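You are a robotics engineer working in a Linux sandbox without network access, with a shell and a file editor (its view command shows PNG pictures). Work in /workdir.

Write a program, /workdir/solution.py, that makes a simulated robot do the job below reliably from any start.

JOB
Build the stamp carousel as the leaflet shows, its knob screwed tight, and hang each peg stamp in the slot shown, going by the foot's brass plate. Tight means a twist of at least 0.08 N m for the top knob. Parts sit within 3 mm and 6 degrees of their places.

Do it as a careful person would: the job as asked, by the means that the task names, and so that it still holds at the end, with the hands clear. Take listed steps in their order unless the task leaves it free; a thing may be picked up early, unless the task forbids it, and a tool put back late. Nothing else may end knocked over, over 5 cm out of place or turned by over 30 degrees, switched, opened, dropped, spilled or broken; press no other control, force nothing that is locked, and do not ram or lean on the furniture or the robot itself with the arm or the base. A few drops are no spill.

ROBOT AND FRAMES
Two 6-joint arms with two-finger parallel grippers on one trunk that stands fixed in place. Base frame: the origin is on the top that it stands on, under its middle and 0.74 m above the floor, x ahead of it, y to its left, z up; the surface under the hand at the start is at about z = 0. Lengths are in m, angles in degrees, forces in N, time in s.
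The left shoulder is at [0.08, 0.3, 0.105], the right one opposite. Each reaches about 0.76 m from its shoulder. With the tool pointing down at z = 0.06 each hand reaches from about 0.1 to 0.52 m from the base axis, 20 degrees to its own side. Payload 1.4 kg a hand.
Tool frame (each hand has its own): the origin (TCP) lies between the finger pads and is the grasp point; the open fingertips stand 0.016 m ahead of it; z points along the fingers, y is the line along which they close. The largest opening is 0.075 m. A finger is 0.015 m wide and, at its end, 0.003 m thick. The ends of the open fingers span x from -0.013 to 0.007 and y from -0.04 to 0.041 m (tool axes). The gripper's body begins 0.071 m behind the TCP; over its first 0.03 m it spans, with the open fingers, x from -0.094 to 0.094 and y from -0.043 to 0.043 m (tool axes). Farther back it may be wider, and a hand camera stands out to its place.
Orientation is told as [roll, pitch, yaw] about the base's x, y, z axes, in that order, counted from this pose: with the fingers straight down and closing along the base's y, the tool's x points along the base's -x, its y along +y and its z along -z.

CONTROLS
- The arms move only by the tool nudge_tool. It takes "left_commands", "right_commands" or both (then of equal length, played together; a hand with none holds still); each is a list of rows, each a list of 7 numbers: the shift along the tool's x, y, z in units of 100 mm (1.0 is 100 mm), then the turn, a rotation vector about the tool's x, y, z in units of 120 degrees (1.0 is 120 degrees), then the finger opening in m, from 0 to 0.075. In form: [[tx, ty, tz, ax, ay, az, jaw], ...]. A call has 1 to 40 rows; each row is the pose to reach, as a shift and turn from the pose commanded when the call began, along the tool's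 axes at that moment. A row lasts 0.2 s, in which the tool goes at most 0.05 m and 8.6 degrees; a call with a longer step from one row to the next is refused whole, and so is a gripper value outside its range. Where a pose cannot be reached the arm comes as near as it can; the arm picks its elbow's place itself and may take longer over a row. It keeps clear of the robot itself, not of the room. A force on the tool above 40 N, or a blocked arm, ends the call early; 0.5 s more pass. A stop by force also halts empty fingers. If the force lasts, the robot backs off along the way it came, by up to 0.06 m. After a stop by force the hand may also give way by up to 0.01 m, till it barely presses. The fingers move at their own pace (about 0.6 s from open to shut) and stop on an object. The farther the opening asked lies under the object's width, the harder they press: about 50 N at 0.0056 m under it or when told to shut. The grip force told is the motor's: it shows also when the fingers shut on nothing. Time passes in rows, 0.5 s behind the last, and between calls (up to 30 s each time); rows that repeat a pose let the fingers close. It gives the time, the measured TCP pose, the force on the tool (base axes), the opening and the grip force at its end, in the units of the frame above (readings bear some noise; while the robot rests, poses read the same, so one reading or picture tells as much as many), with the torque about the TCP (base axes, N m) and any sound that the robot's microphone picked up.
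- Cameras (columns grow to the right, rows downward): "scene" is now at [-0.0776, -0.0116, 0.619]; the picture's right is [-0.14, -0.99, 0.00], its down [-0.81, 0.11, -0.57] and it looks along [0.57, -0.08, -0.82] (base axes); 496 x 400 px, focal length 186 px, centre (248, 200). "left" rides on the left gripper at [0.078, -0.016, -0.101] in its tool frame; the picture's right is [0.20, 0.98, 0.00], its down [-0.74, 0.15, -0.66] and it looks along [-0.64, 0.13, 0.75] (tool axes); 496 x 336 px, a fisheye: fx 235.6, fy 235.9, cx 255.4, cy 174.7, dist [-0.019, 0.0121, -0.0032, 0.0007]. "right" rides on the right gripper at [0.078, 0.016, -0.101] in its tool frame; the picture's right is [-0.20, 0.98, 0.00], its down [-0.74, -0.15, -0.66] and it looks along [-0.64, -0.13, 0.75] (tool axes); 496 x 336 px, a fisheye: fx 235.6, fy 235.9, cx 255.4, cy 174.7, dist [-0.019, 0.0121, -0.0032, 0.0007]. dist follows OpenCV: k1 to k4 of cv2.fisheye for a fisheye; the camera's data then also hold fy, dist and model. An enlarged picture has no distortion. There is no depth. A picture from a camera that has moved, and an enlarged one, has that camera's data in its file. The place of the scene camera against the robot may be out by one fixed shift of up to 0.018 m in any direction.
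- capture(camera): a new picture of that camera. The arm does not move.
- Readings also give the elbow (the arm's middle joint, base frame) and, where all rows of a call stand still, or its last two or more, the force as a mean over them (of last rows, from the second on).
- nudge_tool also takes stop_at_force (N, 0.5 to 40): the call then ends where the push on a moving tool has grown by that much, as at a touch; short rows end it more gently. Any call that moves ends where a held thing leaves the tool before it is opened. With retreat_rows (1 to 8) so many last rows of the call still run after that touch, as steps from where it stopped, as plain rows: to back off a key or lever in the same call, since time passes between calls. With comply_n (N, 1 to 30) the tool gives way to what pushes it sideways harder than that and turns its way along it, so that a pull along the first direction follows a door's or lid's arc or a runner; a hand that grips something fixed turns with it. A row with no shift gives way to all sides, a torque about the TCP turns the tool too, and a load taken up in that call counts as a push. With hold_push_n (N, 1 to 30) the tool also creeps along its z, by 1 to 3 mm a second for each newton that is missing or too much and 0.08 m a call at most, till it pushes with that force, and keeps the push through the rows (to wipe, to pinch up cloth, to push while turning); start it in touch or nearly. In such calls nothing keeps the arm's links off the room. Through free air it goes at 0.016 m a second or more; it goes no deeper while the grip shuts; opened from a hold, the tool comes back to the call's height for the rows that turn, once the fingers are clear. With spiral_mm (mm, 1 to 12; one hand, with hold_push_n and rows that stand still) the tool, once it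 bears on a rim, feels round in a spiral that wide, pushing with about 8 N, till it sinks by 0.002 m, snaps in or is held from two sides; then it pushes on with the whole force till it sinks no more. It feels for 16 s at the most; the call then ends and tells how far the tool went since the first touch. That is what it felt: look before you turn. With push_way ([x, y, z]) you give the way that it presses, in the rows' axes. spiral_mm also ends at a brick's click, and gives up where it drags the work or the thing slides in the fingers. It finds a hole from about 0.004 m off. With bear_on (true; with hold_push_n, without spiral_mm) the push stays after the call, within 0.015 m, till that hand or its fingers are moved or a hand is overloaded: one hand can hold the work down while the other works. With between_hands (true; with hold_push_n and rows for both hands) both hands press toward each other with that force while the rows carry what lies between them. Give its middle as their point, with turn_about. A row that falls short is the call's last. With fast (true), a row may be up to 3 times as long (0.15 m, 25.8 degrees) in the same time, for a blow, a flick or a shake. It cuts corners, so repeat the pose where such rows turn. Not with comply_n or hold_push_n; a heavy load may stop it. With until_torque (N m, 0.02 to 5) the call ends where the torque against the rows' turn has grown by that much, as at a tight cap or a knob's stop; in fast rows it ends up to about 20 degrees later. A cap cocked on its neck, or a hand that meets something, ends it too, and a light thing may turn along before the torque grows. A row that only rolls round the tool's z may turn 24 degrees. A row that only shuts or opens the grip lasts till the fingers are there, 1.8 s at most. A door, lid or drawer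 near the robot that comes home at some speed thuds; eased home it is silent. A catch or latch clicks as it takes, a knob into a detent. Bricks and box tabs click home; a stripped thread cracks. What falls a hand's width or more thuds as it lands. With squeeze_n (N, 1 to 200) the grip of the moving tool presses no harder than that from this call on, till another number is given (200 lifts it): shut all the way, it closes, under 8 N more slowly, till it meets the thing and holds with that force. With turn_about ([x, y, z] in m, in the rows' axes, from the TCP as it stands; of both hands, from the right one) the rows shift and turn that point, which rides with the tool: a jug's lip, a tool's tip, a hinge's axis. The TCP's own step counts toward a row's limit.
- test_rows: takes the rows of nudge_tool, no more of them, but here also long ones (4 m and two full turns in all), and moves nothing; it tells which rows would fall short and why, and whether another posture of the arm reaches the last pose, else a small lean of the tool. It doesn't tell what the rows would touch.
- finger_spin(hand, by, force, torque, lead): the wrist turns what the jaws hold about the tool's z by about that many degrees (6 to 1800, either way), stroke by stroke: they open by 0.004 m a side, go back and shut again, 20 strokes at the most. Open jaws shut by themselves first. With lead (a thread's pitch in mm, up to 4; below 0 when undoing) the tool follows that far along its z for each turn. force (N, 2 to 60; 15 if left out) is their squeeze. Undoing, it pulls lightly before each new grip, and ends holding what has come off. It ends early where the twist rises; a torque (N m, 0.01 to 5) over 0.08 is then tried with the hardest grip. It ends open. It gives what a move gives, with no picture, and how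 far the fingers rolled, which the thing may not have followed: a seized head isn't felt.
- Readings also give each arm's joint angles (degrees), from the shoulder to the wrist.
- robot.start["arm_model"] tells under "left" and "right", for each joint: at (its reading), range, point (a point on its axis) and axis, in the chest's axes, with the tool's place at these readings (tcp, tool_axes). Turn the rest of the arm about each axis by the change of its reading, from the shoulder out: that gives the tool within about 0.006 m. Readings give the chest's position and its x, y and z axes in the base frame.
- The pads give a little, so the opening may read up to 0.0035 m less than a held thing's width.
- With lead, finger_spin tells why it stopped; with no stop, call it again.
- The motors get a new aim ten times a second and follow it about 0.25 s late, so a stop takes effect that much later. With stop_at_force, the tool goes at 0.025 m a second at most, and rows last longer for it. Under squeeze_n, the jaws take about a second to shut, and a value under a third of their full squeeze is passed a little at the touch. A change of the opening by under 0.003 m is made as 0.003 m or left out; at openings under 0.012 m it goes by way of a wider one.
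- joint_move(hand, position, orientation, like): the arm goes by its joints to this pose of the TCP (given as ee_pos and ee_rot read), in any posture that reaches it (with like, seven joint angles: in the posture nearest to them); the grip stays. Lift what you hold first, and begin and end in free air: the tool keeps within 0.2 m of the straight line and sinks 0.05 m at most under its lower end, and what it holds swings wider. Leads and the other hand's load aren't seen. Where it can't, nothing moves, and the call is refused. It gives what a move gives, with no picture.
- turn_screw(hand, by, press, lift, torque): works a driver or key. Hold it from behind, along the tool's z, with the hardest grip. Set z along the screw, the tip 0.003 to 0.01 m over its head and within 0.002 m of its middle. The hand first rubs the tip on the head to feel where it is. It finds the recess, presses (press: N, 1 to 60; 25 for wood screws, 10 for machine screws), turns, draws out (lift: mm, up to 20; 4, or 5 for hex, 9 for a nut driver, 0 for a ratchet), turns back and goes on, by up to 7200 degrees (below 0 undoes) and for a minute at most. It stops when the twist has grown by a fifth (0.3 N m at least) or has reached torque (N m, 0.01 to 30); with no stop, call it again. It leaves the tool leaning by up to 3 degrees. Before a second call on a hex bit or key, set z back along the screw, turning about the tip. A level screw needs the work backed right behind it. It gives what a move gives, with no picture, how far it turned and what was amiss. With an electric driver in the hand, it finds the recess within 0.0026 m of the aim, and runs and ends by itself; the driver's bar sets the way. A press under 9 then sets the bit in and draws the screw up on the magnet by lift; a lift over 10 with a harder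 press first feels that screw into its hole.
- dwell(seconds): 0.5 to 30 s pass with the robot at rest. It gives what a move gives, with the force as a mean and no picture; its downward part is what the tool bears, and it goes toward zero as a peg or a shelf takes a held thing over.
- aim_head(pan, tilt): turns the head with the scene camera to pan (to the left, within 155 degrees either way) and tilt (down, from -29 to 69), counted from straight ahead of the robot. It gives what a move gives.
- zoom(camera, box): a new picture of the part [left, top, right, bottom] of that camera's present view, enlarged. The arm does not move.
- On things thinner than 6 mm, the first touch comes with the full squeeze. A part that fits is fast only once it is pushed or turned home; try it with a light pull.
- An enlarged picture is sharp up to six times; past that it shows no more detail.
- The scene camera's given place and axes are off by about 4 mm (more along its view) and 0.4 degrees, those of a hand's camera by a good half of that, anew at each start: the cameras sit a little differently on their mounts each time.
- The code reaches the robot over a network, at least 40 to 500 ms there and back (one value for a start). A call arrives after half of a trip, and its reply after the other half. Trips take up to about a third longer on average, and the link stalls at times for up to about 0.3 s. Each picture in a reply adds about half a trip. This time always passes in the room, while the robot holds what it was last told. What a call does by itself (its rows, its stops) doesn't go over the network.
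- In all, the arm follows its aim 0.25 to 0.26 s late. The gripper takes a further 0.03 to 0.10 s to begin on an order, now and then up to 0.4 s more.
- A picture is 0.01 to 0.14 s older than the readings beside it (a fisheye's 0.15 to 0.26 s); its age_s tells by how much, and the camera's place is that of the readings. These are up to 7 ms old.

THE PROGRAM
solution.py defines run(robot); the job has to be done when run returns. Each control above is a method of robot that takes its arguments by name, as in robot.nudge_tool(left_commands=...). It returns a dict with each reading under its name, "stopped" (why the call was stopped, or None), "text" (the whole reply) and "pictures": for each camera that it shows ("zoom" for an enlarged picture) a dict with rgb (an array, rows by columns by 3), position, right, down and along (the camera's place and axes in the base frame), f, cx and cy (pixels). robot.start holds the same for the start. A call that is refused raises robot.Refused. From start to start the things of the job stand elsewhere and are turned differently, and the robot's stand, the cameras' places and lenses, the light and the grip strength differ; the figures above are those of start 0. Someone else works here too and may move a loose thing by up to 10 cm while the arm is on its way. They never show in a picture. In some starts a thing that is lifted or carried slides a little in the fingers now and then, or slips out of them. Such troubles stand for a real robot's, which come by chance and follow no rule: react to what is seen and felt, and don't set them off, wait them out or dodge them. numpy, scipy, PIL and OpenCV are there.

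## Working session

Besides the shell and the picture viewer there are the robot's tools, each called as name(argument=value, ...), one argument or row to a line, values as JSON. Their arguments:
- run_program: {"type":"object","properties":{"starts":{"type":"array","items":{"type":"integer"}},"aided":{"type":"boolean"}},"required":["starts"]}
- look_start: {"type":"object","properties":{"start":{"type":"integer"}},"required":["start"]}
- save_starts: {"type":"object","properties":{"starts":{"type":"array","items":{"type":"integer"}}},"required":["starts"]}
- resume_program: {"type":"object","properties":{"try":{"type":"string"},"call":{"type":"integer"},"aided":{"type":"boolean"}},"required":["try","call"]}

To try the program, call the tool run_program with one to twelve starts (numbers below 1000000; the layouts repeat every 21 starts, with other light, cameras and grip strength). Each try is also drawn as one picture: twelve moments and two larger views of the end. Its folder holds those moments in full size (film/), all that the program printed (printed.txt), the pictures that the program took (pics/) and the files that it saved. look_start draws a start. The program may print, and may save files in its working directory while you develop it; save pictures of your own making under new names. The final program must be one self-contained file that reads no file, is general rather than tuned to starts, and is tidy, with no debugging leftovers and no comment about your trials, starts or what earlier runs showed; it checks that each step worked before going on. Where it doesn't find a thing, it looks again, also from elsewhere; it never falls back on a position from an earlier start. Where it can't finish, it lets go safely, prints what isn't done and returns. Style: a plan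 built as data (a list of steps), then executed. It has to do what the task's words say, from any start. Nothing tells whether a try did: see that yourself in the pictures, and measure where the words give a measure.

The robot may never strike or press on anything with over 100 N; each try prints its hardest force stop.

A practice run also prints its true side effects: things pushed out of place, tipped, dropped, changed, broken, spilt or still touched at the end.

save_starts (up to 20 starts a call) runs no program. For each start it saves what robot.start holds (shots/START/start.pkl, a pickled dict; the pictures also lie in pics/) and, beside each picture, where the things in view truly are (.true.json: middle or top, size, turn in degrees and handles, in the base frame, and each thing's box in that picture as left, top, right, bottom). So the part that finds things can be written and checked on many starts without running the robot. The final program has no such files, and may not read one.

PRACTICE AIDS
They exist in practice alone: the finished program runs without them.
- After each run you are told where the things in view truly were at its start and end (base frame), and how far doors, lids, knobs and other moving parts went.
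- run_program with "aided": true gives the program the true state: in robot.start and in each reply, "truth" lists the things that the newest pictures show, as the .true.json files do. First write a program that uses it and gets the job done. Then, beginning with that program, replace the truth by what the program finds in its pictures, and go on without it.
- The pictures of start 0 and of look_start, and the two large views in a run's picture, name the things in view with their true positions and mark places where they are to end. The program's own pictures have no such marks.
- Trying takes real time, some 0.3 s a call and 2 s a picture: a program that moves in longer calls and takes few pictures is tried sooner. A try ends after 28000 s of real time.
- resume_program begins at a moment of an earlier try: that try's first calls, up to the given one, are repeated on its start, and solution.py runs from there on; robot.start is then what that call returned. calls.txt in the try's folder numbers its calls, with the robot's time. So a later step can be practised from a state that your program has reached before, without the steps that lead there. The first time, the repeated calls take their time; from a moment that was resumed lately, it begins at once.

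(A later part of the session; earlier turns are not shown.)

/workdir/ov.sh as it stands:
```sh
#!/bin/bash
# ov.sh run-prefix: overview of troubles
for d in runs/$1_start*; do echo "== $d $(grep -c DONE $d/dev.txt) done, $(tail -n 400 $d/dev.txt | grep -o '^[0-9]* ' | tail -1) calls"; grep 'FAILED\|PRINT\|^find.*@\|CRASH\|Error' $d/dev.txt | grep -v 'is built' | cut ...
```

run_program(
  starts=[9,10,11,12,13,14,15,16,17,18,19,21],
)

```text
start 9: the program ran to its end; ended at 1007 s after 590 calls; force stops 0; side effects: none; picture: runs/025_start9/film.png
truly, at the start (base frame, m): carousel foot middle [0.356, 0.018, 0.073], turned -83.0 degrees; brass collar middle [0.43, 0.275, 0.004], turned 162.0 degrees; spindle sleeve middle [0.487, 0.062, 0.018], turned -152.0 degrees; large slotted wheel middle [0.41, -0.208, 0.009], turned -87.0 degrees; spindle sleeve middle [0.424, 0.167, 0.018], turned -180.0 degrees; small slotted wheel middle [0.162, -0.046, 0.009], turned -95.0 degrees; brass collar middle [0.48, 0.174, 0.004], turned -178.0 degrees; large red peg stamp middle [0.212, 0.082, 0.027], turned -160.0 degrees; large orange peg stamp middle [0.372, 0.237, 0.027], turned 169.0 degrees; large yellow peg stamp middle [0.183, 0.301, 0.027], turned 166.0 degrees; large green peg stamp middle [0.373, 0.123, 0.027], turned -170.0 degrees; large teal peg stamp middle [0.26, 0.082, 0.027], turned -174.0 degrees; large blue peg stamp middle [0.233, 0.145, 0.027], turned -168.0 degrees; large purple peg stamp middle [0.29, 0.138, 0.027], turned 172.0 degrees; large pink peg stamp middle [0.263, 0.194, 0.027], turned 172.0 degrees; small white peg stamp middle [0.272, -0.158, 0.024], turned -165.0 degrees
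truly, at the end (base frame, m): carousel foot middle [0.355, 0.018, 0.073], turned -83.0 degrees; brass collar middle [0.355, 0.018, 0.132], turned 128.0 degrees; large slotted wheel middle [0.355, 0.018, 0.065], turned -82.0 degrees; spindle sleeve middle [0.355, 0.018, 0.092], turned 157.0 degrees; small slotted wheel middle [0.355, 0.018, 0.119], turned -83.0 degrees; large red peg stamp middle [0.299, -0.015, 0.053], turned 160.0 degrees; large orange peg stamp middle [0.338, -0.045, 0.053], turned 93.0 degrees; large yellow peg stamp middle [0.387, -0.039, 0.053], turned 94.0 degrees; large green peg stamp middle [0.418, 0.002, 0.053], turned -84.0 degrees; large blue peg stamp middle [0.371, 0.081, 0.053], turned 137.0 degrees; large purple peg stamp middle [0.322, 0.075, 0.053], turned 143.0 degrees; large pink peg stamp middle [0.292, 0.035, 0.053], turned -173.0 degrees; small white peg stamp middle [0.318, 0.014, 0.109], turned 172.0 degrees; small black peg stamp middle [0.359, -0.019, 0.109], turned -47.0 degrees; small grey peg stamp middle [0.392, 0.023, 0.109], turned 159.0 degrees; small brown peg stamp middle [0.35, 0.055, 0.109], turned 150.0 degrees
The carousel is built.

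start 10: the program ran to its end; ended at 1265 s after 590 calls; force stops 0; side effects: none; picture: runs/025_start10/film.png
truly, at the start (base frame, m): carousel foot middle [0.316, 0.014, 0.073], turned -82.0 degrees; brass collar middle [0.471, 0.193, 0.004], turned -172.0 degrees; spindle sleeve middle [0.394, 0.187, 0.018], turned -172.0 degrees; large slotted wheel middle [0.418, -0.178, 0.009], turned -86.0 degrees; spindle sleeve middle [0.346, 0.189, 0.018], turned -179.0 degrees; small slotted wheel middle [0.169, -0.058, 0.009], turned -108.0 degrees; brass collar middle [0.423, 0.237, 0.004], turned -153.0 degrees; large red peg stamp middle [0.154, 0.118, 0.027], turned 177.0 degrees; large orange peg stamp middle [0.336, 0.234, 0.027], turned -174.0 degrees; large yellow peg stamp middle [0.173, 0.215, 0.027], turned -163.0 degrees; large green peg stamp middle [0.358, 0.13, 0.027], turned 149.0 degrees; large teal peg stamp middle [0.252, 0.115, 0.027], turned -156.0 degrees; large blue peg stamp middle [0.198, 0.057, 0.027], turned -172.0 degrees; large purple peg stamp middle [0.227, 0.251, 0.027], turned 162.0 degrees; large pink peg stamp middle [0.237, 0.171, 0.027], turned -145.0 degrees; small white peg stamp middle [0.266, -0.216, 0.024], turned 168.0 degrees
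truly, at the end (base frame, m): carousel foot middle [0.316, 0.014, 0.073], turned -82.0 degrees; large slotted wheel middle [0.316, 0.014, 0.065], turned -82.0 degrees; small slotted wheel middle [0.316, 0.014, 0.119], turned -82.0 degrees; brass collar middle [0.316, 0.013, 0.132], turned 176.0 degrees; large red peg stamp middle [0.261, -0.02, 0.053], turned 129.0 degrees; large orange peg stamp middle [0.301, -0.05, 0.053], turned 121.0 degrees; large yellow peg stamp middle [0.35, -0.042, 0.053], turned 157.0 degrees; large green peg stamp middle [0.38, -0.002, 0.053], turned 175.0 degrees; large blue peg stamp middle [0.333, 0.077, 0.053], turned 144.0 degrees; large purple peg stamp middle [0.283, 0.07, 0.053], turned 102.0 degrees; large pink peg stamp middle [0.253, 0.029, 0.053], turned -119.0 degrees; small white peg stamp middle [0.279, 0.008, 0.109], turned 167.0 degrees; small black peg stamp middle [0.321, -0.024, 0.109], turned -106.0 degrees; small grey peg stamp middle [0.353, 0.019, 0.109], turned -161.0 degrees; small brown peg stamp middle [0.311, 0.051, 0.109], turned -91.0 degrees; top knob middle [0.316, 0.014, 0.148], turned -154.0 degrees
The carousel is built.

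start 11: the program ran to its end; ended at 925 s after 547 calls; force stops 0; side effects: none; picture: runs/025_start11/film.png
truly, at the start (base frame, m): carousel foot middle [0.324, 0.019, 0.073], turned -85.0 degrees; brass collar middle [0.486, 0.295, 0.004], turned -159.0 degrees; spindle sleeve middle [0.395, 0.214, 0.018], turned 167.0 degrees; large slotted wheel middle [0.415, -0.18, 0.009], turned -91.0 degrees; spindle sleeve middle [0.445, 0.147, 0.018], turned 175.0 degrees; small slotted wheel middle [0.179, -0.018, 0.009], turned -89.0 degrees; brass collar middle [0.468, 0.217, 0.004], turned 171.0 degrees; large red peg stamp middle [0.185, 0.128, 0.027], turned 177.0 degrees; large orange peg stamp middle [0.264, 0.179, 0.027], turned -173.0 degrees; large yellow peg stamp middle [0.198, 0.245, 0.027], turned -154.0 degrees; large green peg stamp middle [0.343, 0.138, 0.027], turned -176.0 degrees; large teal peg stamp middle [0.268, 0.133, 0.027], turned -170.0 degrees; large blue peg stamp middle [0.317, 0.206, 0.027], turned -171.0 degrees; large purple peg stamp middle [0.135, 0.199, 0.027], turned 163.0 degrees; large pink peg stamp middle [0.39, 0.282, 0.027], turned 176.0 degrees; small white peg stamp middle [0.296, -0.174, 0.024], turned 149.0 degrees
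truly, at the end (base frame, m): carousel foot middle [0.324, 0.019, 0.073], turned -84.0 degrees; brass collar middle [0.486, 0.295, 0.004], turned -159.0 degrees; large slotted wheel middle [0.324, 0.018, 0.065], turned -84.0 degrees; small slotted wheel middle [0.324, 0.018, 0.119], turned -85.0 degrees; large red peg stamp middle [0.266, -0.012, 0.053], turned 125.0 degrees; large orange peg stamp middle [0.305, -0.044, 0.053], turned 130.0 degrees; large teal peg stamp middle [0.382, 0.049, 0.053], turned -92.0 degrees; large blue peg stamp middle [0.343, 0.081, 0.053], turned 113.0 degrees; large purple peg stamp middle [0.294, 0.076, 0.053], turned 121.0 degrees; large pink peg stamp middle [0.262, 0.038, 0.053], turned 160.0 degrees; small white peg stamp middle [0.287, 0.015, 0.109], turned 125.0 degrees; small black peg stamp middle [0.327, -0.019, 0.11], turned -100.0 degrees; small grey peg stamp middle [0.171, -0.289, 0.024], turned -158.0 degrees; small brown peg stamp middle [0.321, 0.055, 0.11], turned -73.0 degrees; top knob middle [0.326, -0.287, 0.012], turned 140.0 degrees; tape rest middle [0.244, 0.41, 0.029], turned -90.0 degrees
the large red stamp: red not found in its place
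the large yellow stamp: yellow has slipped out of the fingers
the large yellow stamp: yellow has slipped out of the fingers
the small grey stamp: grey is not in the fingers
the small grey stamp: a part is not found
the small grey stamp: grey is not under the hand
the small grey stamp: there is no clear way
the small grey stamp: there is no clear way
the small grey stamp: there is no clear way
the small grey stamp: there is no clear way
the small grey stamp: there is no clear way
the inspection: there is no clear way
the inspection: there is no clear way
the inspection: there is no clear way
the inspection: there is no clear way
the inspection: there is no clear way
the inspection: there is no clear way
the inspection: there is no clear way
the inspection: there is no clear way
the small grey stamp: there is no clear way
the small grey stamp: there is no clear way
the small grey stamp: there is no clear way
the small grey stamp: there is no clear way
the small grey stamp: there is no clear way
the small grey stamp: there is no clear way
the small grey stamp: there is no clear way
the small grey stamp: there is no clear way
clearing the hands: there is no clear way
clearing the hands: there is no clear way
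clearing the hands: there is no clear way
clearing the hands: there is no clear way
clearing the hands: there is no clear way
clearing the hands: there is no clear way
clearing the hands: there is no clear way
clearing the hands: there is no clear way
Not done: the small grey stamp, the upper collar, the knob

start 12: the program ran to its end; ended at 955 s after 571 calls; force stops 0; side effects: none; picture: runs/025_start12/film.png
truly, at the start (base frame, m): carousel foot middle [0.31, 0.017, 0.073], turned -104.0 degrees; brass collar middle [0.466, 0.282, 0.004], turned 157.0 degrees; spindle sleeve middle [0.43, 0.189, 0.018], turned 156.0 degrees; large slotted wheel middle [0.424, -0.181, 0.009], turned -87.0 degrees; spindle sleeve middle [0.42, 0.088, 0.018], turned 177.0 degrees; small slotted wheel middle [0.214, -0.132, 0.009], turned -98.0 degrees; brass collar middle [0.383, 0.238, 0.004], turned 177.0 degrees; large red peg stamp middle [0.184, 0.113, 0.027], turned 159.0 degrees; large orange peg stamp middle [0.274, 0.181, 0.027], turned 164.0 degrees; large yellow peg stamp middle [0.158, 0.264, 0.027], turned -145.0 degrees; large green peg stamp middle [0.338, 0.126, 0.027], turned -168.0 degrees; large teal peg stamp middle [0.173, 0.047, 0.027], turned 176.0 degrees; large blue peg stamp middle [0.352, 0.189, 0.027], turned 177.0 degrees; large purple peg stamp middle [0.212, 0.192, 0.027], turned 169.0 degrees; large pink peg stamp middle [0.297, 0.294, 0.027], turned -162.0 degrees; small white peg stamp middle [0.267, -0.233, 0.024], turned -173.0 degrees
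truly, at the end (base frame, m): carousel foot middle [0.31, 0.017, 0.073], turned -104.0 degrees; brass collar middle [0.31, 0.017, 0.132], turned 104.0 degrees; large slotted wheel middle [0.31, 0.017, 0.065], turned -13.0 degrees; small slotted wheel middle [0.31, 0.017, 0.119], turned -14.0 degrees; large red peg stamp middle [0.246, 0.007, 0.053], turned -142.0 degrees; large orange peg stamp middle [0.273, -0.036, 0.053], turned 89.0 degrees; large yellow peg stamp middle [0.321, -0.047, 0.053], turned -136.0 degrees; large green peg stamp middle [0.363, -0.021, 0.053], turned -115.0 degrees; large teal peg stamp middle [0.375, 0.028, 0.053], turned -144.0 degrees; large blue peg stamp middle [0.348, 0.071, 0.053], turned 92.0 degrees; large purple peg stamp middle [0.3, 0.082, 0.053], turned 108.0 degrees; large pink peg stamp middle [0.257, 0.056, 0.053], turned 163.0 degrees; small white peg stamp middle [0.274, 0.025, 0.109], turned 173.0 degrees; small black peg stamp middle [0.301, -0.019, 0.109], turned -95.0 degrees; small grey peg stamp middle [0.346, 0.007, 0.109], turned 180.0 degrees; small brown peg stamp middle [0.318, 0.053, 0.109], turned -130.0 degrees
The carousel is built.

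start 13: the program ran to its end; ended at 1207 s after 633 calls; force stops 0; side effects: rack knob on the floor; picture: runs/025_start13/film.png
truly, at the start (base frame, m): carousel foot middle [0.365, 0.01, 0.073], turned -91.0 degrees; brass collar middle [0.408, 0.302, 0.004], turned 145.0 degrees; spindle sleeve middle [0.357, 0.135, 0.018], turned 151.0 degrees; large slotted wheel middle [0.421, -0.191, 0.009], turned -88.0 degrees; spindle sleeve middle [0.477, 0.119, 0.018], turned -168.0 degrees; small slotted wheel middle [0.162, -0.062, 0.009], turned -64.0 degrees; brass collar middle [0.481, 0.2, 0.004], turned 153.0 degrees; large red peg stamp middle [0.151, 0.072, 0.027], turned 149.0 degrees; large orange peg stamp middle [0.41, 0.212, 0.027], turned -157.0 degrees; large yellow peg stamp middle [0.142, 0.234, 0.027], turned 153.0 degrees; large green peg stamp middle [0.267, 0.047, 0.027], turned -177.0 degrees; large teal peg stamp middle [0.271, 0.137, 0.027], turned -145.0 degrees; large blue peg stamp middle [0.207, 0.133, 0.027], turned -167.0 degrees; large purple peg stamp middle [0.273, 0.208, 0.027], turned 151.0 degrees; large pink peg stamp middle [0.317, 0.295, 0.027], turned -167.0 degrees; small white peg stamp middle [0.18, -0.226, 0.024], turned -165.0 degrees
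truly, at the end (base frame, m): carousel foot middle [0.365, 0.01, 0.073], turned -91.0 degrees; brass collar middle [0.365, 0.009, 0.132], turned 93.0 degrees; large slotted wheel middle [0.366, 0.01, 0.065], turned -91.0 degrees; spindle sleeve middle [0.365, 0.009, 0.092], turned 160.0 degrees; small slotted wheel middle [0.365, 0.009, 0.119], turned -1.0 degrees; large red peg stamp middle [0.305, -0.015, 0.053], turned 92.0 degrees; large orange peg stamp middle [0.34, -0.05, 0.053], turned 139.0 degrees; large yellow peg stamp middle [0.391, -0.05, 0.053], turned 134.0 degrees; large green peg stamp middle [0.426, -0.015, 0.053], turned -170.0 degrees; large teal peg stamp middle [0.426, 0.034, 0.052], turned -113.0 degrees; large blue peg stamp middle [0.392, 0.07, 0.052], turned 141.0 degrees; large purple peg stamp middle [0.341, 0.071, 0.052], turned -20.0 degrees; large pink peg stamp middle [0.306, 0.036, 0.053], turned 171.0 degrees; small white peg stamp middle [0.328, 0.01, 0.109], turned -156.0 degrees; small black peg stamp middle [0.364, -0.028, 0.109], turned -130.0 degrees; small grey peg stamp middle [0.402, 0.008, 0.109], turned -99.0 degrees
the large purple stamp: purple not found in its place
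the large yellow stamp: yellow is not in the fingers
the small brown stamp: brown is not in the fingers
the knob: knob is not under the hand
the knob: knob is not under the hand
the knob: knob is not under the hand
the knob: knob is not under the hand
the knob: knob is not in the fingers
the knob: knob is not under the hand
the knob: knob is not under the hand
the knob: knob is not under the hand
Not done: the knob

start 14: the program ran to its end; ended at 1135 s after 592 calls; force stops 0; side effects: none; picture: runs/025_start14/film.png
truly, at the start (base frame, m): carousel foot middle [0.335, 0.033, 0.073], turned -99.0 degrees; brass collar middle [0.497, 0.277, 0.004], turned -175.0 degrees; spindle sleeve middle [0.504, 0.073, 0.018], turned -168.0 degrees; large slotted wheel middle [0.424, -0.253, 0.009], turned -89.0 degrees; spindle sleeve middle [0.461, 0.06, 0.018], turned -143.0 degrees; small slotted wheel middle [0.159, 0.002, 0.009], turned -51.0 degrees; brass collar middle [0.49, 0.224, 0.004], turned 176.0 degrees; large red peg stamp middle [0.224, 0.125, 0.027], turned 178.0 degrees; large orange peg stamp middle [0.397, 0.211, 0.027], turned 153.0 degrees; large yellow peg stamp middle [0.173, 0.28, 0.027], turned -170.0 degrees; large green peg stamp middle [0.342, 0.134, 0.027], turned -147.0 degrees; large teal peg stamp middle [0.275, 0.143, 0.027], turned -160.0 degrees; large blue peg stamp middle [0.34, 0.225, 0.027], turned 145.0 degrees; large purple peg stamp middle [0.261, 0.228, 0.027], turned -178.0 degrees; large pink peg stamp middle [0.294, 0.296, 0.027], turned -150.0 degrees; small white peg stamp middle [0.388, -0.139, 0.024], turned -157.0 degrees
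truly, at the end (base frame, m): carousel foot middle [0.334, 0.033, 0.073], turned -101.0 degrees; brass collar middle [0.334, 0.033, 0.132], turned 133.0 degrees; large slotted wheel middle [0.334, 0.033, 0.065], turned -11.0 degrees; small slotted wheel middle [0.334, 0.033, 0.119], turned -11.0 degrees; large red peg stamp middle [0.27, 0.019, 0.053], turned 119.0 degrees; large orange peg stamp middle [0.298, -0.022, 0.053], turned 58.0 degrees; large yellow peg stamp middle [0.347, -0.031, 0.053], turned 116.0 degrees; large green peg stamp middle [0.389, -0.002, 0.053], turned -79.0 degrees; large teal peg stamp middle [0.398, 0.046, 0.053], turned -148.0 degrees; large blue peg stamp middle [0.37, 0.088, 0.053], turned -179.0 degrees; large purple peg stamp middle [0.321, 0.097, 0.053], turned 124.0 degrees; large pink peg stamp middle [0.28, 0.069, 0.053], turned 176.0 degrees; small white peg stamp middle [0.297, 0.04, 0.109], turned 173.0 degrees; small black peg stamp middle [0.326, -0.004, 0.109], turned -96.0 degrees; small grey peg stamp middle [0.37, 0.026, 0.109], turned -174.0 degrees; small brown peg stamp middle [0.341, 0.069, 0.109], turned 168.0 degrees
The carousel is built.

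start 15: the program ran to its end; ended at 1229 s after 581 calls; force stops 0; side effects: none; picture: runs/025_start15/film.png
truly, at the start (base frame, m): carousel foot middle [0.337, 0.031, 0.073], turned -75.0 degrees; brass collar middle [0.497, 0.271, 0.004], turned -141.0 degrees; spindle sleeve middle [0.435, 0.173, 0.018], turned 160.0 degrees; large slotted wheel middle [0.423, -0.218, 0.009], turned -86.0 degrees; spindle sleeve middle [0.468, 0.03, 0.018], turned 143.0 degrees; small slotted wheel middle [0.147, -0.015, 0.009], turned -125.0 degrees; brass collar middle [0.402, 0.268, 0.004], turned -161.0 degrees; large red peg stamp middle [0.204, 0.129, 0.027], turned 161.0 degrees; large orange peg stamp middle [0.38, 0.216, 0.027], turned 155.0 degrees; large yellow peg stamp middle [0.188, 0.232, 0.027], turned 164.0 degrees; large green peg stamp middle [0.346, 0.134, 0.027], turned 174.0 degrees; large teal peg stamp middle [0.279, 0.143, 0.027], turned 174.0 degrees; large blue peg stamp middle [0.329, 0.229, 0.027], turned 180.0 degrees; large purple peg stamp middle [0.136, 0.203, 0.027], turned 152.0 degrees; large pink peg stamp middle [0.257, 0.283, 0.027], turned 159.0 degrees; small white peg stamp middle [0.155, -0.166, 0.024], turned 172.0 degrees
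truly, at the end (base frame, m): carousel foot middle [0.337, 0.031, 0.073], turned -75.0 degrees; brass collar middle [0.337, 0.031, 0.132], turned -175.0 degrees; spindle sleeve middle [0.338, 0.031, 0.092], turned 133.0 degrees; large slotted wheel middle [0.338, 0.03, 0.065], turned -75.0 degrees; small slotted wheel middle [0.337, 0.03, 0.119], turned -165.0 degrees; large red peg stamp middle [0.286, -0.009, 0.053], turned 128.0 degrees; large orange peg stamp middle [0.33, -0.034, 0.053], turned 98.0 degrees; large yellow peg stamp middle [0.378, -0.021, 0.053], turned 121.0 degrees; large green peg stamp middle [0.403, 0.023, 0.053], turned -94.0 degrees; large blue peg stamp middle [0.346, 0.095, 0.053], turned 102.0 degrees; large purple peg stamp middle [0.298, 0.082, 0.053], turned 120.0 degrees; large pink peg stamp middle [0.273, 0.039, 0.053], turned 152.0 degrees; small white peg stamp middle [0.301, 0.021, 0.109], turned 167.0 degrees; small black peg stamp middle [0.347, -0.006, 0.109], turned -108.0 degrees; small grey peg stamp middle [0.374, 0.04, 0.109], turned -88.0 degrees; small brown peg stamp middle [0.328, 0.066, 0.109], turned 148.0 degrees
The carousel is built.

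start 16: the program ran to its end; ended at 1063 s after 612 calls; force stops 0; side effects: none; picture: runs/025_start16/film.png
truly, at the start (base frame, m): carousel foot middle [0.328, 0.027, 0.073], turned -84.0 degrees; brass collar middle [0.518, 0.264, 0.004], turned -169.0 degrees; spindle sleeve middle [0.354, 0.193, 0.018], turned -179.0 degrees; large slotted wheel middle [0.419, -0.179, 0.009], turned -86.0 degrees; spindle sleeve middle [0.498, -0.01, 0.018], turned 155.0 degrees; small slotted wheel middle [0.199, -0.114, 0.009], turned -83.0 degrees; brass collar middle [0.492, 0.122, 0.004], turned -170.0 degrees; large red peg stamp middle [0.248, 0.193, 0.027], turned -154.0 degrees; large orange peg stamp middle [0.419, 0.209, 0.027], turned -160.0 degrees; large yellow peg stamp middle [0.364, 0.241, 0.027], turned -164.0 degrees; large green peg stamp middle [0.442, 0.03, 0.027], turned 174.0 degrees; large teal peg stamp middle [0.295, 0.13, 0.027], turned 149.0 degrees; large blue peg stamp middle [0.368, 0.123, 0.027], turned 158.0 degrees; large purple peg stamp middle [0.261, 0.26, 0.027], turned -144.0 degrees; large pink peg stamp middle [0.194, 0.252, 0.027], turned -173.0 degrees; small white peg stamp middle [0.265, -0.204, 0.024], turned 165.0 degrees
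truly, at the end (base frame, m): carousel foot middle [0.328, 0.027, 0.073], turned -84.0 degrees; brass collar middle [0.328, 0.027, 0.132], turned 138.0 degrees; large slotted wheel middle [0.328, 0.026, 0.065], turned -84.0 degrees; small slotted wheel middle [0.328, 0.027, 0.119], turned -84.0 degrees; large red peg stamp middle [0.271, -0.005, 0.053], turned -106.0 degrees; large orange peg stamp middle [0.311, -0.036, 0.053], turned 135.0 degrees; large yellow peg stamp middle [0.36, -0.03, 0.053], turned 155.0 degrees; large green peg stamp middle [0.391, 0.009, 0.053], turned -91.0 degrees; large teal peg stamp middle [0.385, 0.059, 0.053], turned -102.0 degrees; large blue peg stamp middle [0.346, 0.089, 0.053], turned -168.0 degrees; large purple peg stamp middle [0.296, 0.083, 0.053], turned 166.0 degrees; large pink peg stamp middle [0.265, 0.045, 0.053], turned 160.0 degrees; small white peg stamp middle [0.29, 0.022, 0.109], turned 152.0 degrees; small black peg stamp middle [0.331, -0.01, 0.109], turned -59.0 degrees; small grey peg stamp middle [0.365, 0.031, 0.109], turned -115.0 degrees; small brown peg stamp middle [0.323, 0.064, 0.109], turned -157.0 degrees
the large blue stamp: blue is not seen on its seat
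The carousel is built.

start 17: the program ran to its end; ended at 761 s after 500 calls; force stops 0; side effects: none; picture: runs/025_start17/film.png
truly, at the start (base frame, m): carousel foot middle [0.323, 0.032, 0.073], turned -88.0 degrees; brass collar middle [0.472, 0.147, 0.004], turned -179.0 degrees; spindle sleeve middle [0.378, 0.159, 0.018], turned 167.0 degrees; large slotted wheel middle [0.426, -0.175, 0.009], turned -90.0 degrees; spindle sleeve middle [0.491, 0.07, 0.018], turned -158.0 degrees; small slotted wheel middle [0.229, -0.133, 0.009], turned -74.0 degrees; brass collar middle [0.486, 0.214, 0.004], turned -156.0 degrees; large red peg stamp middle [0.16, 0.064, 0.027], turned 168.0 degrees; large orange peg stamp middle [0.403, 0.243, 0.027], turned 151.0 degrees; large yellow peg stamp middle [0.155, 0.285, 0.027], turned -178.0 degrees; large green peg stamp middle [0.211, 0.057, 0.027], turned -158.0 degrees; large teal peg stamp middle [0.241, 0.149, 0.027], turned 162.0 degrees; large blue peg stamp middle [0.301, 0.132, 0.027], turned 155.0 degrees; large purple peg stamp middle [0.165, 0.123, 0.027], turned 164.0 degrees; large pink peg stamp middle [0.267, 0.201, 0.027], turned 163.0 degrees; small white peg stamp middle [0.287, -0.229, 0.024], turned 174.0 degrees
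truly, at the end (base frame, m): carousel foot middle [0.323, 0.032, 0.073], turned -88.0 degrees; large slotted wheel middle [0.324, 0.032, 0.065], turned 2.0 degrees; spindle sleeve middle [0.491, 0.07, 0.018], turned -158.0 degrees; small slotted wheel middle [0.229, -0.133, 0.009], turned -74.0 degrees; brass collar middle [0.486, 0.214, 0.004], turned -156.0 degrees; large red peg stamp middle [0.265, 0.004, 0.052], turned 122.0 degrees; large orange peg stamp middle [0.302, -0.03, 0.053], turned 70.0 degrees; large yellow peg stamp middle [0.155, 0.285, 0.027], turned -177.0 degrees; large green peg stamp middle [0.385, 0.01, 0.053], turned -128.0 degrees; large teal peg stamp middle [0.383, 0.059, 0.053], turned -173.0 degrees; large blue peg stamp middle [0.346, 0.093, 0.053], turned 134.0 degrees; large purple peg stamp middle [0.297, 0.091, 0.052], turned 159.0 degrees; large pink peg stamp middle [0.263, 0.055, 0.052], turned 163.0 degrees; small white peg stamp middle [0.287, -0.229, 0.024], turned 174.0 degrees; small black peg stamp middle [0.118, -0.203, 0.024], turned 169.0 degrees; small grey peg stamp middle [0.166, -0.282, 0.024], turned 166.0 degrees
the large wheel: lwheel has slipped out of the fingers
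the large teal stamp: teal not found in its place
the large yellow stamp: yellow is not in the fingers
the large yellow stamp: yellow is not under the hand
the large yellow stamp: yellow is not under the hand
the large yellow stamp: yellow is not under the hand
the large yellow stamp: yellow is not under the hand
the large yellow stamp: yellow is not under the hand
the large yellow stamp: yellow is not under the hand
the large yellow stamp: stopped in row 1 (left hand): the arm was blocked (arm near the robot's body); the commanded pose is now the measured one
the inspection: stopped in row 1 (left hand): the arm was blocked (arm near the robot's body); the commanded pose is now the measured one
the inspection: stopped in row 1 (left hand): the arm was blocked (arm near the robot's body); the commanded pose is now the measured one
the inspection: stopped in row 1 (left hand): the arm was blocked (arm near the robot's body); the commanded pose is now the measured one
the inspection: stopped in row 1 (left hand): the arm was blocked (arm near the robot's body); the commanded pose is now the measured one
the inspection: stopped in row 1 (left hand): the arm was blocked (arm near the robot's body); the commanded pose is now the measured one
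the inspection: stopped in row 1 (left hand): the arm was blocked (arm near the robot's body); the commanded pose is now the measured one
the inspection: stopped in row 1 (left hand): the arm was blocked (arm near the robot's body); the commanded pose is now the measured one
the inspection: stopped in row 1 (left hand): the arm was blocked (arm near the robot's body); the commanded pose is now the measured one
the large yellow stamp: stopped in row 2 (left hand): the arm was blocked (arm near the robot's body); the commanded pose is now the measured one
the large yellow stamp: yellow not found in its place
the large yellow stamp: a part is not found
the large yellow stamp: yellow is not under the hand
the large yellow stamp: yellow is not under the hand
the large yellow stamp: yellow is not under the hand
the large yellow stamp: yellow is not under the hand
the large yellow stamp: yellow is not under the hand
Not done: the large yellow stamp, the upper sleeve, the small wheel, the small white stamp, the small black stamp, the small grey stamp, the small brown stamp, the upper collar, the knob

start 18: the program ran to its end; ended at 1003 s after 587 calls; force stops 0; side effects: none; picture: runs/025_start18/film.png
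truly, at the start (base frame, m): carousel foot middle [0.313, 0.013, 0.073], turned -85.0 degrees; brass collar middle [0.397, 0.287, 0.004], turned 174.0 degrees; spindle sleeve middle [0.431, 0.19, 0.018], turned 171.0 degrees; large slotted wheel middle [0.417, -0.216, 0.009], turned -100.0 degrees; spindle sleeve middle [0.484, 0.068, 0.018], turned 149.0 degrees; small slotted wheel middle [0.153, -0.064, 0.009], turned -109.0 degrees; brass collar middle [0.483, 0.166, 0.004], turned -161.0 degrees; large red peg stamp middle [0.164, 0.092, 0.027], turned -151.0 degrees; large orange peg stamp middle [0.377, 0.219, 0.027], turned -179.0 degrees; large yellow peg stamp middle [0.189, 0.291, 0.027], turned 168.0 degrees; large green peg stamp middle [0.331, 0.119, 0.027], turned 161.0 degrees; large teal peg stamp middle [0.179, 0.039, 0.027], turned -161.0 degrees; large blue peg stamp middle [0.265, 0.13, 0.027], turned 164.0 degrees; large purple peg stamp middle [0.214, 0.211, 0.027], turned 148.0 degrees; large pink peg stamp middle [0.468, 0.249, 0.027], turned 154.0 degrees; small white peg stamp middle [0.287, -0.235, 0.024], turned 170.0 degrees
truly, at the end (base frame, m): carousel foot middle [0.313, 0.013, 0.073], turned -85.0 degrees; brass collar middle [0.312, 0.013, 0.132], turned 119.0 degrees; large slotted wheel middle [0.312, 0.013, 0.065], turned -85.0 degrees; small slotted wheel middle [0.312, 0.013, 0.119], turned -86.0 degrees; large red peg stamp middle [0.255, -0.018, 0.053], turned 157.0 degrees; large orange peg stamp middle [0.293, -0.049, 0.053], turned 103.0 degrees; large yellow peg stamp middle [0.343, -0.044, 0.053], turned 85.0 degrees; large green peg stamp middle [0.375, -0.006, 0.053], turned -116.0 degrees; large teal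 peg stamp middle [0.37, 0.044, 0.053], turned -104.0 degrees; large blue peg stamp middle [0.332, 0.076, 0.053], turned 107.0 degrees; large purple peg stamp middle [0.281, 0.071, 0.053], turned 95.0 degrees; large pink peg stamp middle [0.25, 0.033, 0.053], turned 147.0 degrees; small white peg stamp middle [0.275, 0.01, 0.109], turned 155.0 degrees; small black peg stamp middle [0.314, -0.024, 0.109], turned -87.0 degrees; small grey peg stamp middle [0.35, 0.016, 0.109], turned -83.0 degrees; small brown peg stamp middle [0.309, 0.05, 0.109], turned -171.0 degrees
the small wheel: swheel not found in its place
the small wheel: swheel not found in its place
The carousel is built.

start 19: the program ran to its end; ended at 865 s after 500 calls; force stops 0; side effects: none; picture: runs/025_start19/film.png
truly, at the start (base frame, m): carousel foot middle [0.345, 0.029, 0.073], turned -99.0 degrees; brass collar middle [0.511, 0.271, 0.004], turned 177.0 degrees; spindle sleeve middle [0.301, 0.21, 0.018], turned 158.0 degrees; large slotted wheel middle [0.417, -0.196, 0.009], turned -88.0 degrees; spindle sleeve middle [0.37, 0.192, 0.018], turned -168.0 degrees; small slotted wheel middle [0.144, -0.059, 0.009], turned -100.0 degrees; brass collar middle [0.409, 0.271, 0.004], turned 165.0 degrees; large red peg stamp middle [0.202, 0.114, 0.027], turned -180.0 degrees; large orange peg stamp middle [0.354, 0.24, 0.027], turned 168.0 degrees; large yellow peg stamp middle [0.139, 0.272, 0.027], turned 160.0 degrees; large green peg stamp middle [0.345, 0.127, 0.027], turned -170.0 degrees; large teal peg stamp middle [0.227, 0.063, 0.027], turned -153.0 degrees; large blue peg stamp middle [0.245, 0.178, 0.027], turned -176.0 degrees; large purple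 peg stamp middle [0.189, 0.198, 0.027], turned 159.0 degrees; large pink peg stamp middle [0.305, 0.282, 0.027], turned -169.0 degrees; small white peg stamp middle [0.27, -0.137, 0.024], turned 166.0 degrees
truly, at the end (base frame, m): carousel foot middle [0.345, 0.029, 0.073], turned -99.0 degrees; brass collar middle [0.511, 0.271, 0.004], turned 177.0 degrees; spindle sleeve middle [0.301, 0.21, 0.018], turned 158.0 degrees; large slotted wheel middle [0.345, 0.029, 0.065], turned -100.0 degrees; small slotted wheel middle [0.144, -0.059, 0.009], turned -100.0 degrees; large red peg stamp middle [0.282, 0.014, 0.052], turned 123.0 degrees; large orange peg stamp middle [0.311, -0.026, 0.053], turned 75.0 degrees; large yellow peg stamp middle [0.139, 0.272, 0.027], turned 160.0 degrees; large green peg stamp middle [0.401, -0.005, 0.053], turned -101.0 degrees; large teal peg stamp middle [0.409, 0.043, 0.053], turned -119.0 degrees; large blue peg stamp middle [0.379, 0.085, 0.052], turned 111.0 degrees; large purple peg stamp middle [0.33, 0.092, 0.052], turned 144.0 degrees; large pink peg stamp middle [0.29, 0.063, 0.052], turned 160.0 degrees; small white peg stamp middle [0.27, -0.137, 0.024], turned 166.0 degrees; small black peg stamp middle [0.242, -0.314, 0.024], turned 152.0 degrees; small grey peg stamp middle [0.172, -0.16, 0.024], turned -148.0 degrees
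the large wheel: lwheel has slipped out of the fingers
the large purple stamp: purple not found in its place
the large yellow stamp: yellow is not in the fingers
the large yellow stamp: yellow is not under the hand
the large yellow stamp: there is no clear way
the large yellow stamp: yellow is not in the fingers
the large yellow stamp: yellow is not in the fingers
the large yellow stamp: yellow is not in the fingers
the large yellow stamp: there is no clear way
the large yellow stamp: yellow is not in the fingers
the large yellow stamp: a part is not found
the large yellow stamp: there is no clear way
the large yellow stamp: there is no clear way
the large yellow stamp: yellow is not under the hand
the large yellow stamp: there is no clear way
the large yellow stamp: yellow is not under the hand
the large yellow stamp: there is no clear way
the large yellow stamp: there is no clear way
Not done: the large yellow stamp, the upper sleeve, the small wheel, the small white stamp, the small black stamp, the small grey stamp, the small brown stamp, the upper collar, the knob

start 21: the program ran to its end; ended at 1125 s after 578 calls; force stops 0; side effects: none; picture: runs/025_start21/film.png
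truly, at the start (base frame, m): carousel foot middle [0.327, 0.029, 0.073], turned -89.0 degrees; brass collar middle [0.494, 0.284, 0.004], turned -178.0 degrees; spindle sleeve middle [0.445, 0.148, 0.018], turned -152.0 degrees; large slotted wheel middle [0.417, -0.214, 0.009], turned -84.0 degrees; spindle sleeve middle [0.414, 0.102, 0.018], turned 164.0 degrees; small slotted wheel middle [0.175, -0.101, 0.009], turned -64.0 degrees; brass collar middle [0.399, 0.263, 0.004], turned -164.0 degrees; large red peg stamp middle [0.181, 0.091, 0.027], turned -163.0 degrees; large orange peg stamp middle [0.335, 0.23, 0.027], turned -166.0 degrees; large yellow peg stamp middle [0.191, 0.216, 0.027], turned -179.0 degrees; large green peg stamp middle [0.34, 0.122, 0.027], turned -167.0 degrees; large teal peg stamp middle [0.273, 0.153, 0.027], turned -179.0 degrees; large blue peg stamp middle [0.352, 0.177, 0.027], turned 171.0 degrees; large purple peg stamp middle [0.275, 0.259, 0.027], turned 169.0 degrees; large pink peg stamp middle [0.33, 0.279, 0.027], turned 178.0 degrees; small white peg stamp middle [0.286, -0.186, 0.024], turned 172.0 degrees
truly, at the end (base frame, m): carousel foot middle [0.327, 0.029, 0.073], turned -89.0 degrees; brass collar middle [0.326, 0.029, 0.132], turned 133.0 degrees; large slotted wheel middle [0.327, 0.028, 0.065], turned -89.0 degrees; small slotted wheel middle [0.327, 0.029, 0.119], turned -89.0 degrees; large red peg stamp middle [0.268, 0.002, 0.053], turned 152.0 degrees; large orange peg stamp middle [0.304, -0.032, 0.053], turned 113.0 degrees; large yellow peg stamp middle [0.354, -0.031, 0.053], turned 125.0 degrees; large green peg stamp middle [0.388, 0.005, 0.053], turned -167.0 degrees; large teal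 peg stamp middle [0.387, 0.054, 0.053], turned -155.0 degrees; large blue peg stamp middle [0.35, 0.089, 0.053], turned 90.0 degrees; large purple peg stamp middle [0.301, 0.088, 0.053], turned 115.0 degrees; large pink peg stamp middle [0.267, 0.053, 0.053], turned 157.0 degrees; small white peg stamp middle [0.289, 0.028, 0.109], turned 164.0 degrees; small black peg stamp middle [0.328, -0.009, 0.109], turned -130.0 degrees; small grey peg stamp middle [0.364, 0.029, 0.109], turned -145.0 degrees; small brown peg stamp middle [0.325, 0.066, 0.109], turned -160.0 degrees
The carousel is built.
```

```bash
cd /workdir
./ov.sh 025 130 | grep -v 'no clear way\|arm was blocked' | head -120
```

```text
== runs/025_start10 19 done, 588  calls
== runs/025_start11 16 done, 543  calls
find right red:0.70@[212.5 204.    0. ][0. 0. 1.]
PRINT the large red stamp: red not found in its place
find left red:0.95@[216.1 208.8   0. ][0. 0. 1.]
PRINT the large yellow stamp: yellow has slipped out of the fingers
find scene yellow:0.91@[480.9  51.1  15.5][ 1.   0.2 -0.1]
find left yellow:0.89@[479.9  51.1  15.5][ 1.   0.2 -0.1]
PRINT the large yellow stamp: yellow has slipped out of the fingers
find scene yellow:0.99@[ 212.5 -219.3   15.5][ 0.2  1.  -0.1]
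find right yellow:0.88@[ 212.2 -219.3   15.5][ 0.2  1.  -0.1]
PRINT the small grey stamp: grey is not in the fingers
PRINT the small grey stamp: a part is not found
find scene grey:0.98@[ 175.8 -282.4    0. ][0. 0. 1.]
PRINT the small grey stamp: grey is not under the hand
find scene grey:0.98@[ 175.8 -282.4    0. ][0. 0. 1.]
FAILED the small grey stamp calls 57 real 122 cpu 48
FAILED the small grey stamp calls 0 real 0 cpu 0
PRINT Not done: the small grey stamp, the upper collar, the knob
== runs/025_start12 19 done, 569  calls
== runs/025_start13 18 done, 632  calls
PRINT the large purple stamp: purple not found in its place
find scene purple:0.96@[228.7 280.5  15.5][-0.6  0.8 -0.1]
find left purple:0.84@[229.  280.3  15.5][-0.6  0.8 -0.1]
PRINT the large yellow stamp: yellow is not in the fingers
find scene yellow:1.00@[146.4 239.3   0. ][0. 0. 1.]
find left yellow:0.90@[146.3 239.5   0. ][0. 0. 1.]
PRINT the small brown stamp: brown is not in the fingers
find scene brown:0.99@[ 260.7 -267.8    0. ][0. 0. 1.]
find right brown:1.00@[ 260.5 -268.2    0. ][0. 0. 1.]
PRINT the knob: knob is not under the hand
PRINT the knob: knob is not under the hand
PRINT the knob: knob is not under the hand
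PRINT the knob: knob is not under the hand
PRINT the knob: knob is not in the fingers
PRINT the knob: knob is not under the hand
PRINT the knob: knob is not under the hand
PRINT the knob: knob is not under the hand
FAILED the knob calls 81 real 163 cpu 15
PRINT Not done: the knob
== runs/025_start14 19 done, 590  calls
== runs/025_start15 19 done, 579  calls
== runs/025_start16 19 done, 610  calls
PRINT the large blue stamp: blue is not seen on its seat
== runs/025_start17 10 done, 499  calls
PRINT the large wheel: lwheel has slipped out of the fingers
find scene lwheel:1.00@[ 431.5 -175.9    0. ][0. 0. 1.]
PRINT the large teal stamp: teal not found in its place
find scene teal:1.00@[193.6 223.    0. ][0. 0. 1.]
find left teal:0.97@[193.5 223.1   0. ][0. 0. 1.]
PRINT the large yellow stamp: yellow is not in the fingers
find scene yellow:1.00@[158. 284.   0.][0. 0. 1.]
PRINT the large yellow stamp: yellow is not under the hand
find scene yellow:1.00@[158.  284.1   0. ][0. 0. 1.]
PRINT the large yellow stamp: yellow is not under the hand
find scene yellow:1.00@[158.  284.1   0. ][0. 0. 1.]
PRINT the large yellow stamp: yellow is not under the hand
find scene yellow:1.00@[158.  284.1   0. ][0. 0. 1.]
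PRINT the large yellow stamp: yellow is not under the hand
find scene yellow:1.00@[158.  284.1   0. ][0. 0. 1.]
PRINT the large yellow stamp: yellow is not under the hand
find scene yellow:1.00@[158.  284.1   0. ][0. 0. 1.]
find left yellow:0.71@[157.8 284.2   0. ][0. 0. 1.]
PRINT the large yellow stamp: yellow is not under the hand
find scene yellow:0.82@[158.  284.3   0. ][0. 0. 1.]
find left yellow:0.90@[158.2 284.4   0. ][0. 0. 1.]
FAILED the large yellow stamp calls 89 real 115 cpu 21
PRINT the large yellow stamp: yellow not found in its place
PRINT the large yellow stamp: a part is not found
find scene yellow:0.99@[157.9 284.1   0. ][0. 0. 1.]
PRINT the large yellow stamp: yellow is not under the hand
find scene yellow:0.98@[157.9 284.    0. ][0. 0. 1.]
PRINT the large yellow stamp: yellow is not under the hand
find scene yellow:0.99@[157.9 284.    0. ][0. 0. 1.]
PRINT the large yellow stamp: yellow is not under the hand
find scene yellow:0.98@[157.9 284.    0. ][0. 0. 1.]
PRINT the large yellow stamp: yellow is not under the hand
find scene yellow:0.99@[157.9 284.    0. ][0. 0. 1.]
PRINT the large yellow stamp: yellow is not under the hand
FAILED the large yellow stamp calls 82 real 127 cpu 38
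find scene yellow:0.99@[157.9 284.    0. ][0. 0. 1.]
PRINT Not done: the large yellow stamp, the upper sleeve, the small wheel, the small white stamp, the small black stamp, the small
== runs/025_start18 19 done, 585  calls
find left swheel:0.99@[172.6 -21.7   0. ][0. 0. 1.]
PRINT the small wheel: swheel not found in its place
find right swheel:1.00@[184.7  11.9   0. ][0. 0. 1.]
PRINT the small wheel: swheel not found in its place
== runs/025_start19 10 done, 499  calls
PRINT the large wheel: lwheel has slipped out of the fingers
find scene lwheel:1.00@[ 430.9 -194.5    0. ][0. 0. 1.]
find left purple:0.97@[245.3 186.4   0. ][0. 0. 1.]
PRINT the large purple stamp: purple not found in its place
find left purple:0.92@[245.2 186.9   0. ][0. 0. 1.]
PRINT the large yellow stamp: yellow is not in the fingers
find scene yellow:0.99@[145.  272.2   0. ][0. 0. 1.]
find right yellow:0.84@[145.  272.8   0. ][0. 0. 1.]
PRINT the large yellow stamp: yellow is not under the hand
find scene yellow:0.99@[144.9 272.1   0. ][0. 0. 1.] collar1:0.17
find left collar1:0.68@[516.6 272.    0. ][0. 0. 1.]
find right yellow:0.91@[144.6 272.6   0. ][0. 0. 1.]
PRINT the large yellow stamp: yellow is not in the fingers
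find left yellow:0.89@[148.4 274.    0. ][0. 0. 1.]
find left yellow:0.82@[144.7 272.4   0. ][0. 0. 1.]
PRINT the large yellow stamp: yellow is not in the fingers
find left yellow:1.00@[145.9 273.4   0. ][0. 0. 1.]
find right yellow:0.85@[145.  273.1   0. ][0. 0. 1.]
PRINT the large yellow stamp: yellow is not in the fingers
find left yellow:1.00@[146.5 273.6   0. ][0. 0. 1.]
find left yellow:0.89@[146.  272.9   0. ][0. 0. 1.]
PRINT the large yellow stamp: yellow is not in the fingers
FAILED the large yellow stamp calls 146 real 249 cpu 46
PRINT the large yellow stamp: a part is not found
find scene yellow:0.99@[145.1 272.1   0. ][0. 0. 1.]
PRINT the large yellow stamp: yellow is not under the hand
find scene yellow:0.99@[145.1 272.1   0. ][0. 0. 1.]
PRINT the large yellow stamp: yellow is not under the hand
find scene yellow:0.98@[145.1 272.    0. ][0. 0. 1.]
FAILED the large yellow stamp calls 33 real 38 cpu 10
PRINT Not done: the large yellow stamp, the upper sleeve, the small wheel, the small white stamp, the small black stamp, the small
== runs/025_start21 19 done, 576  calls
```

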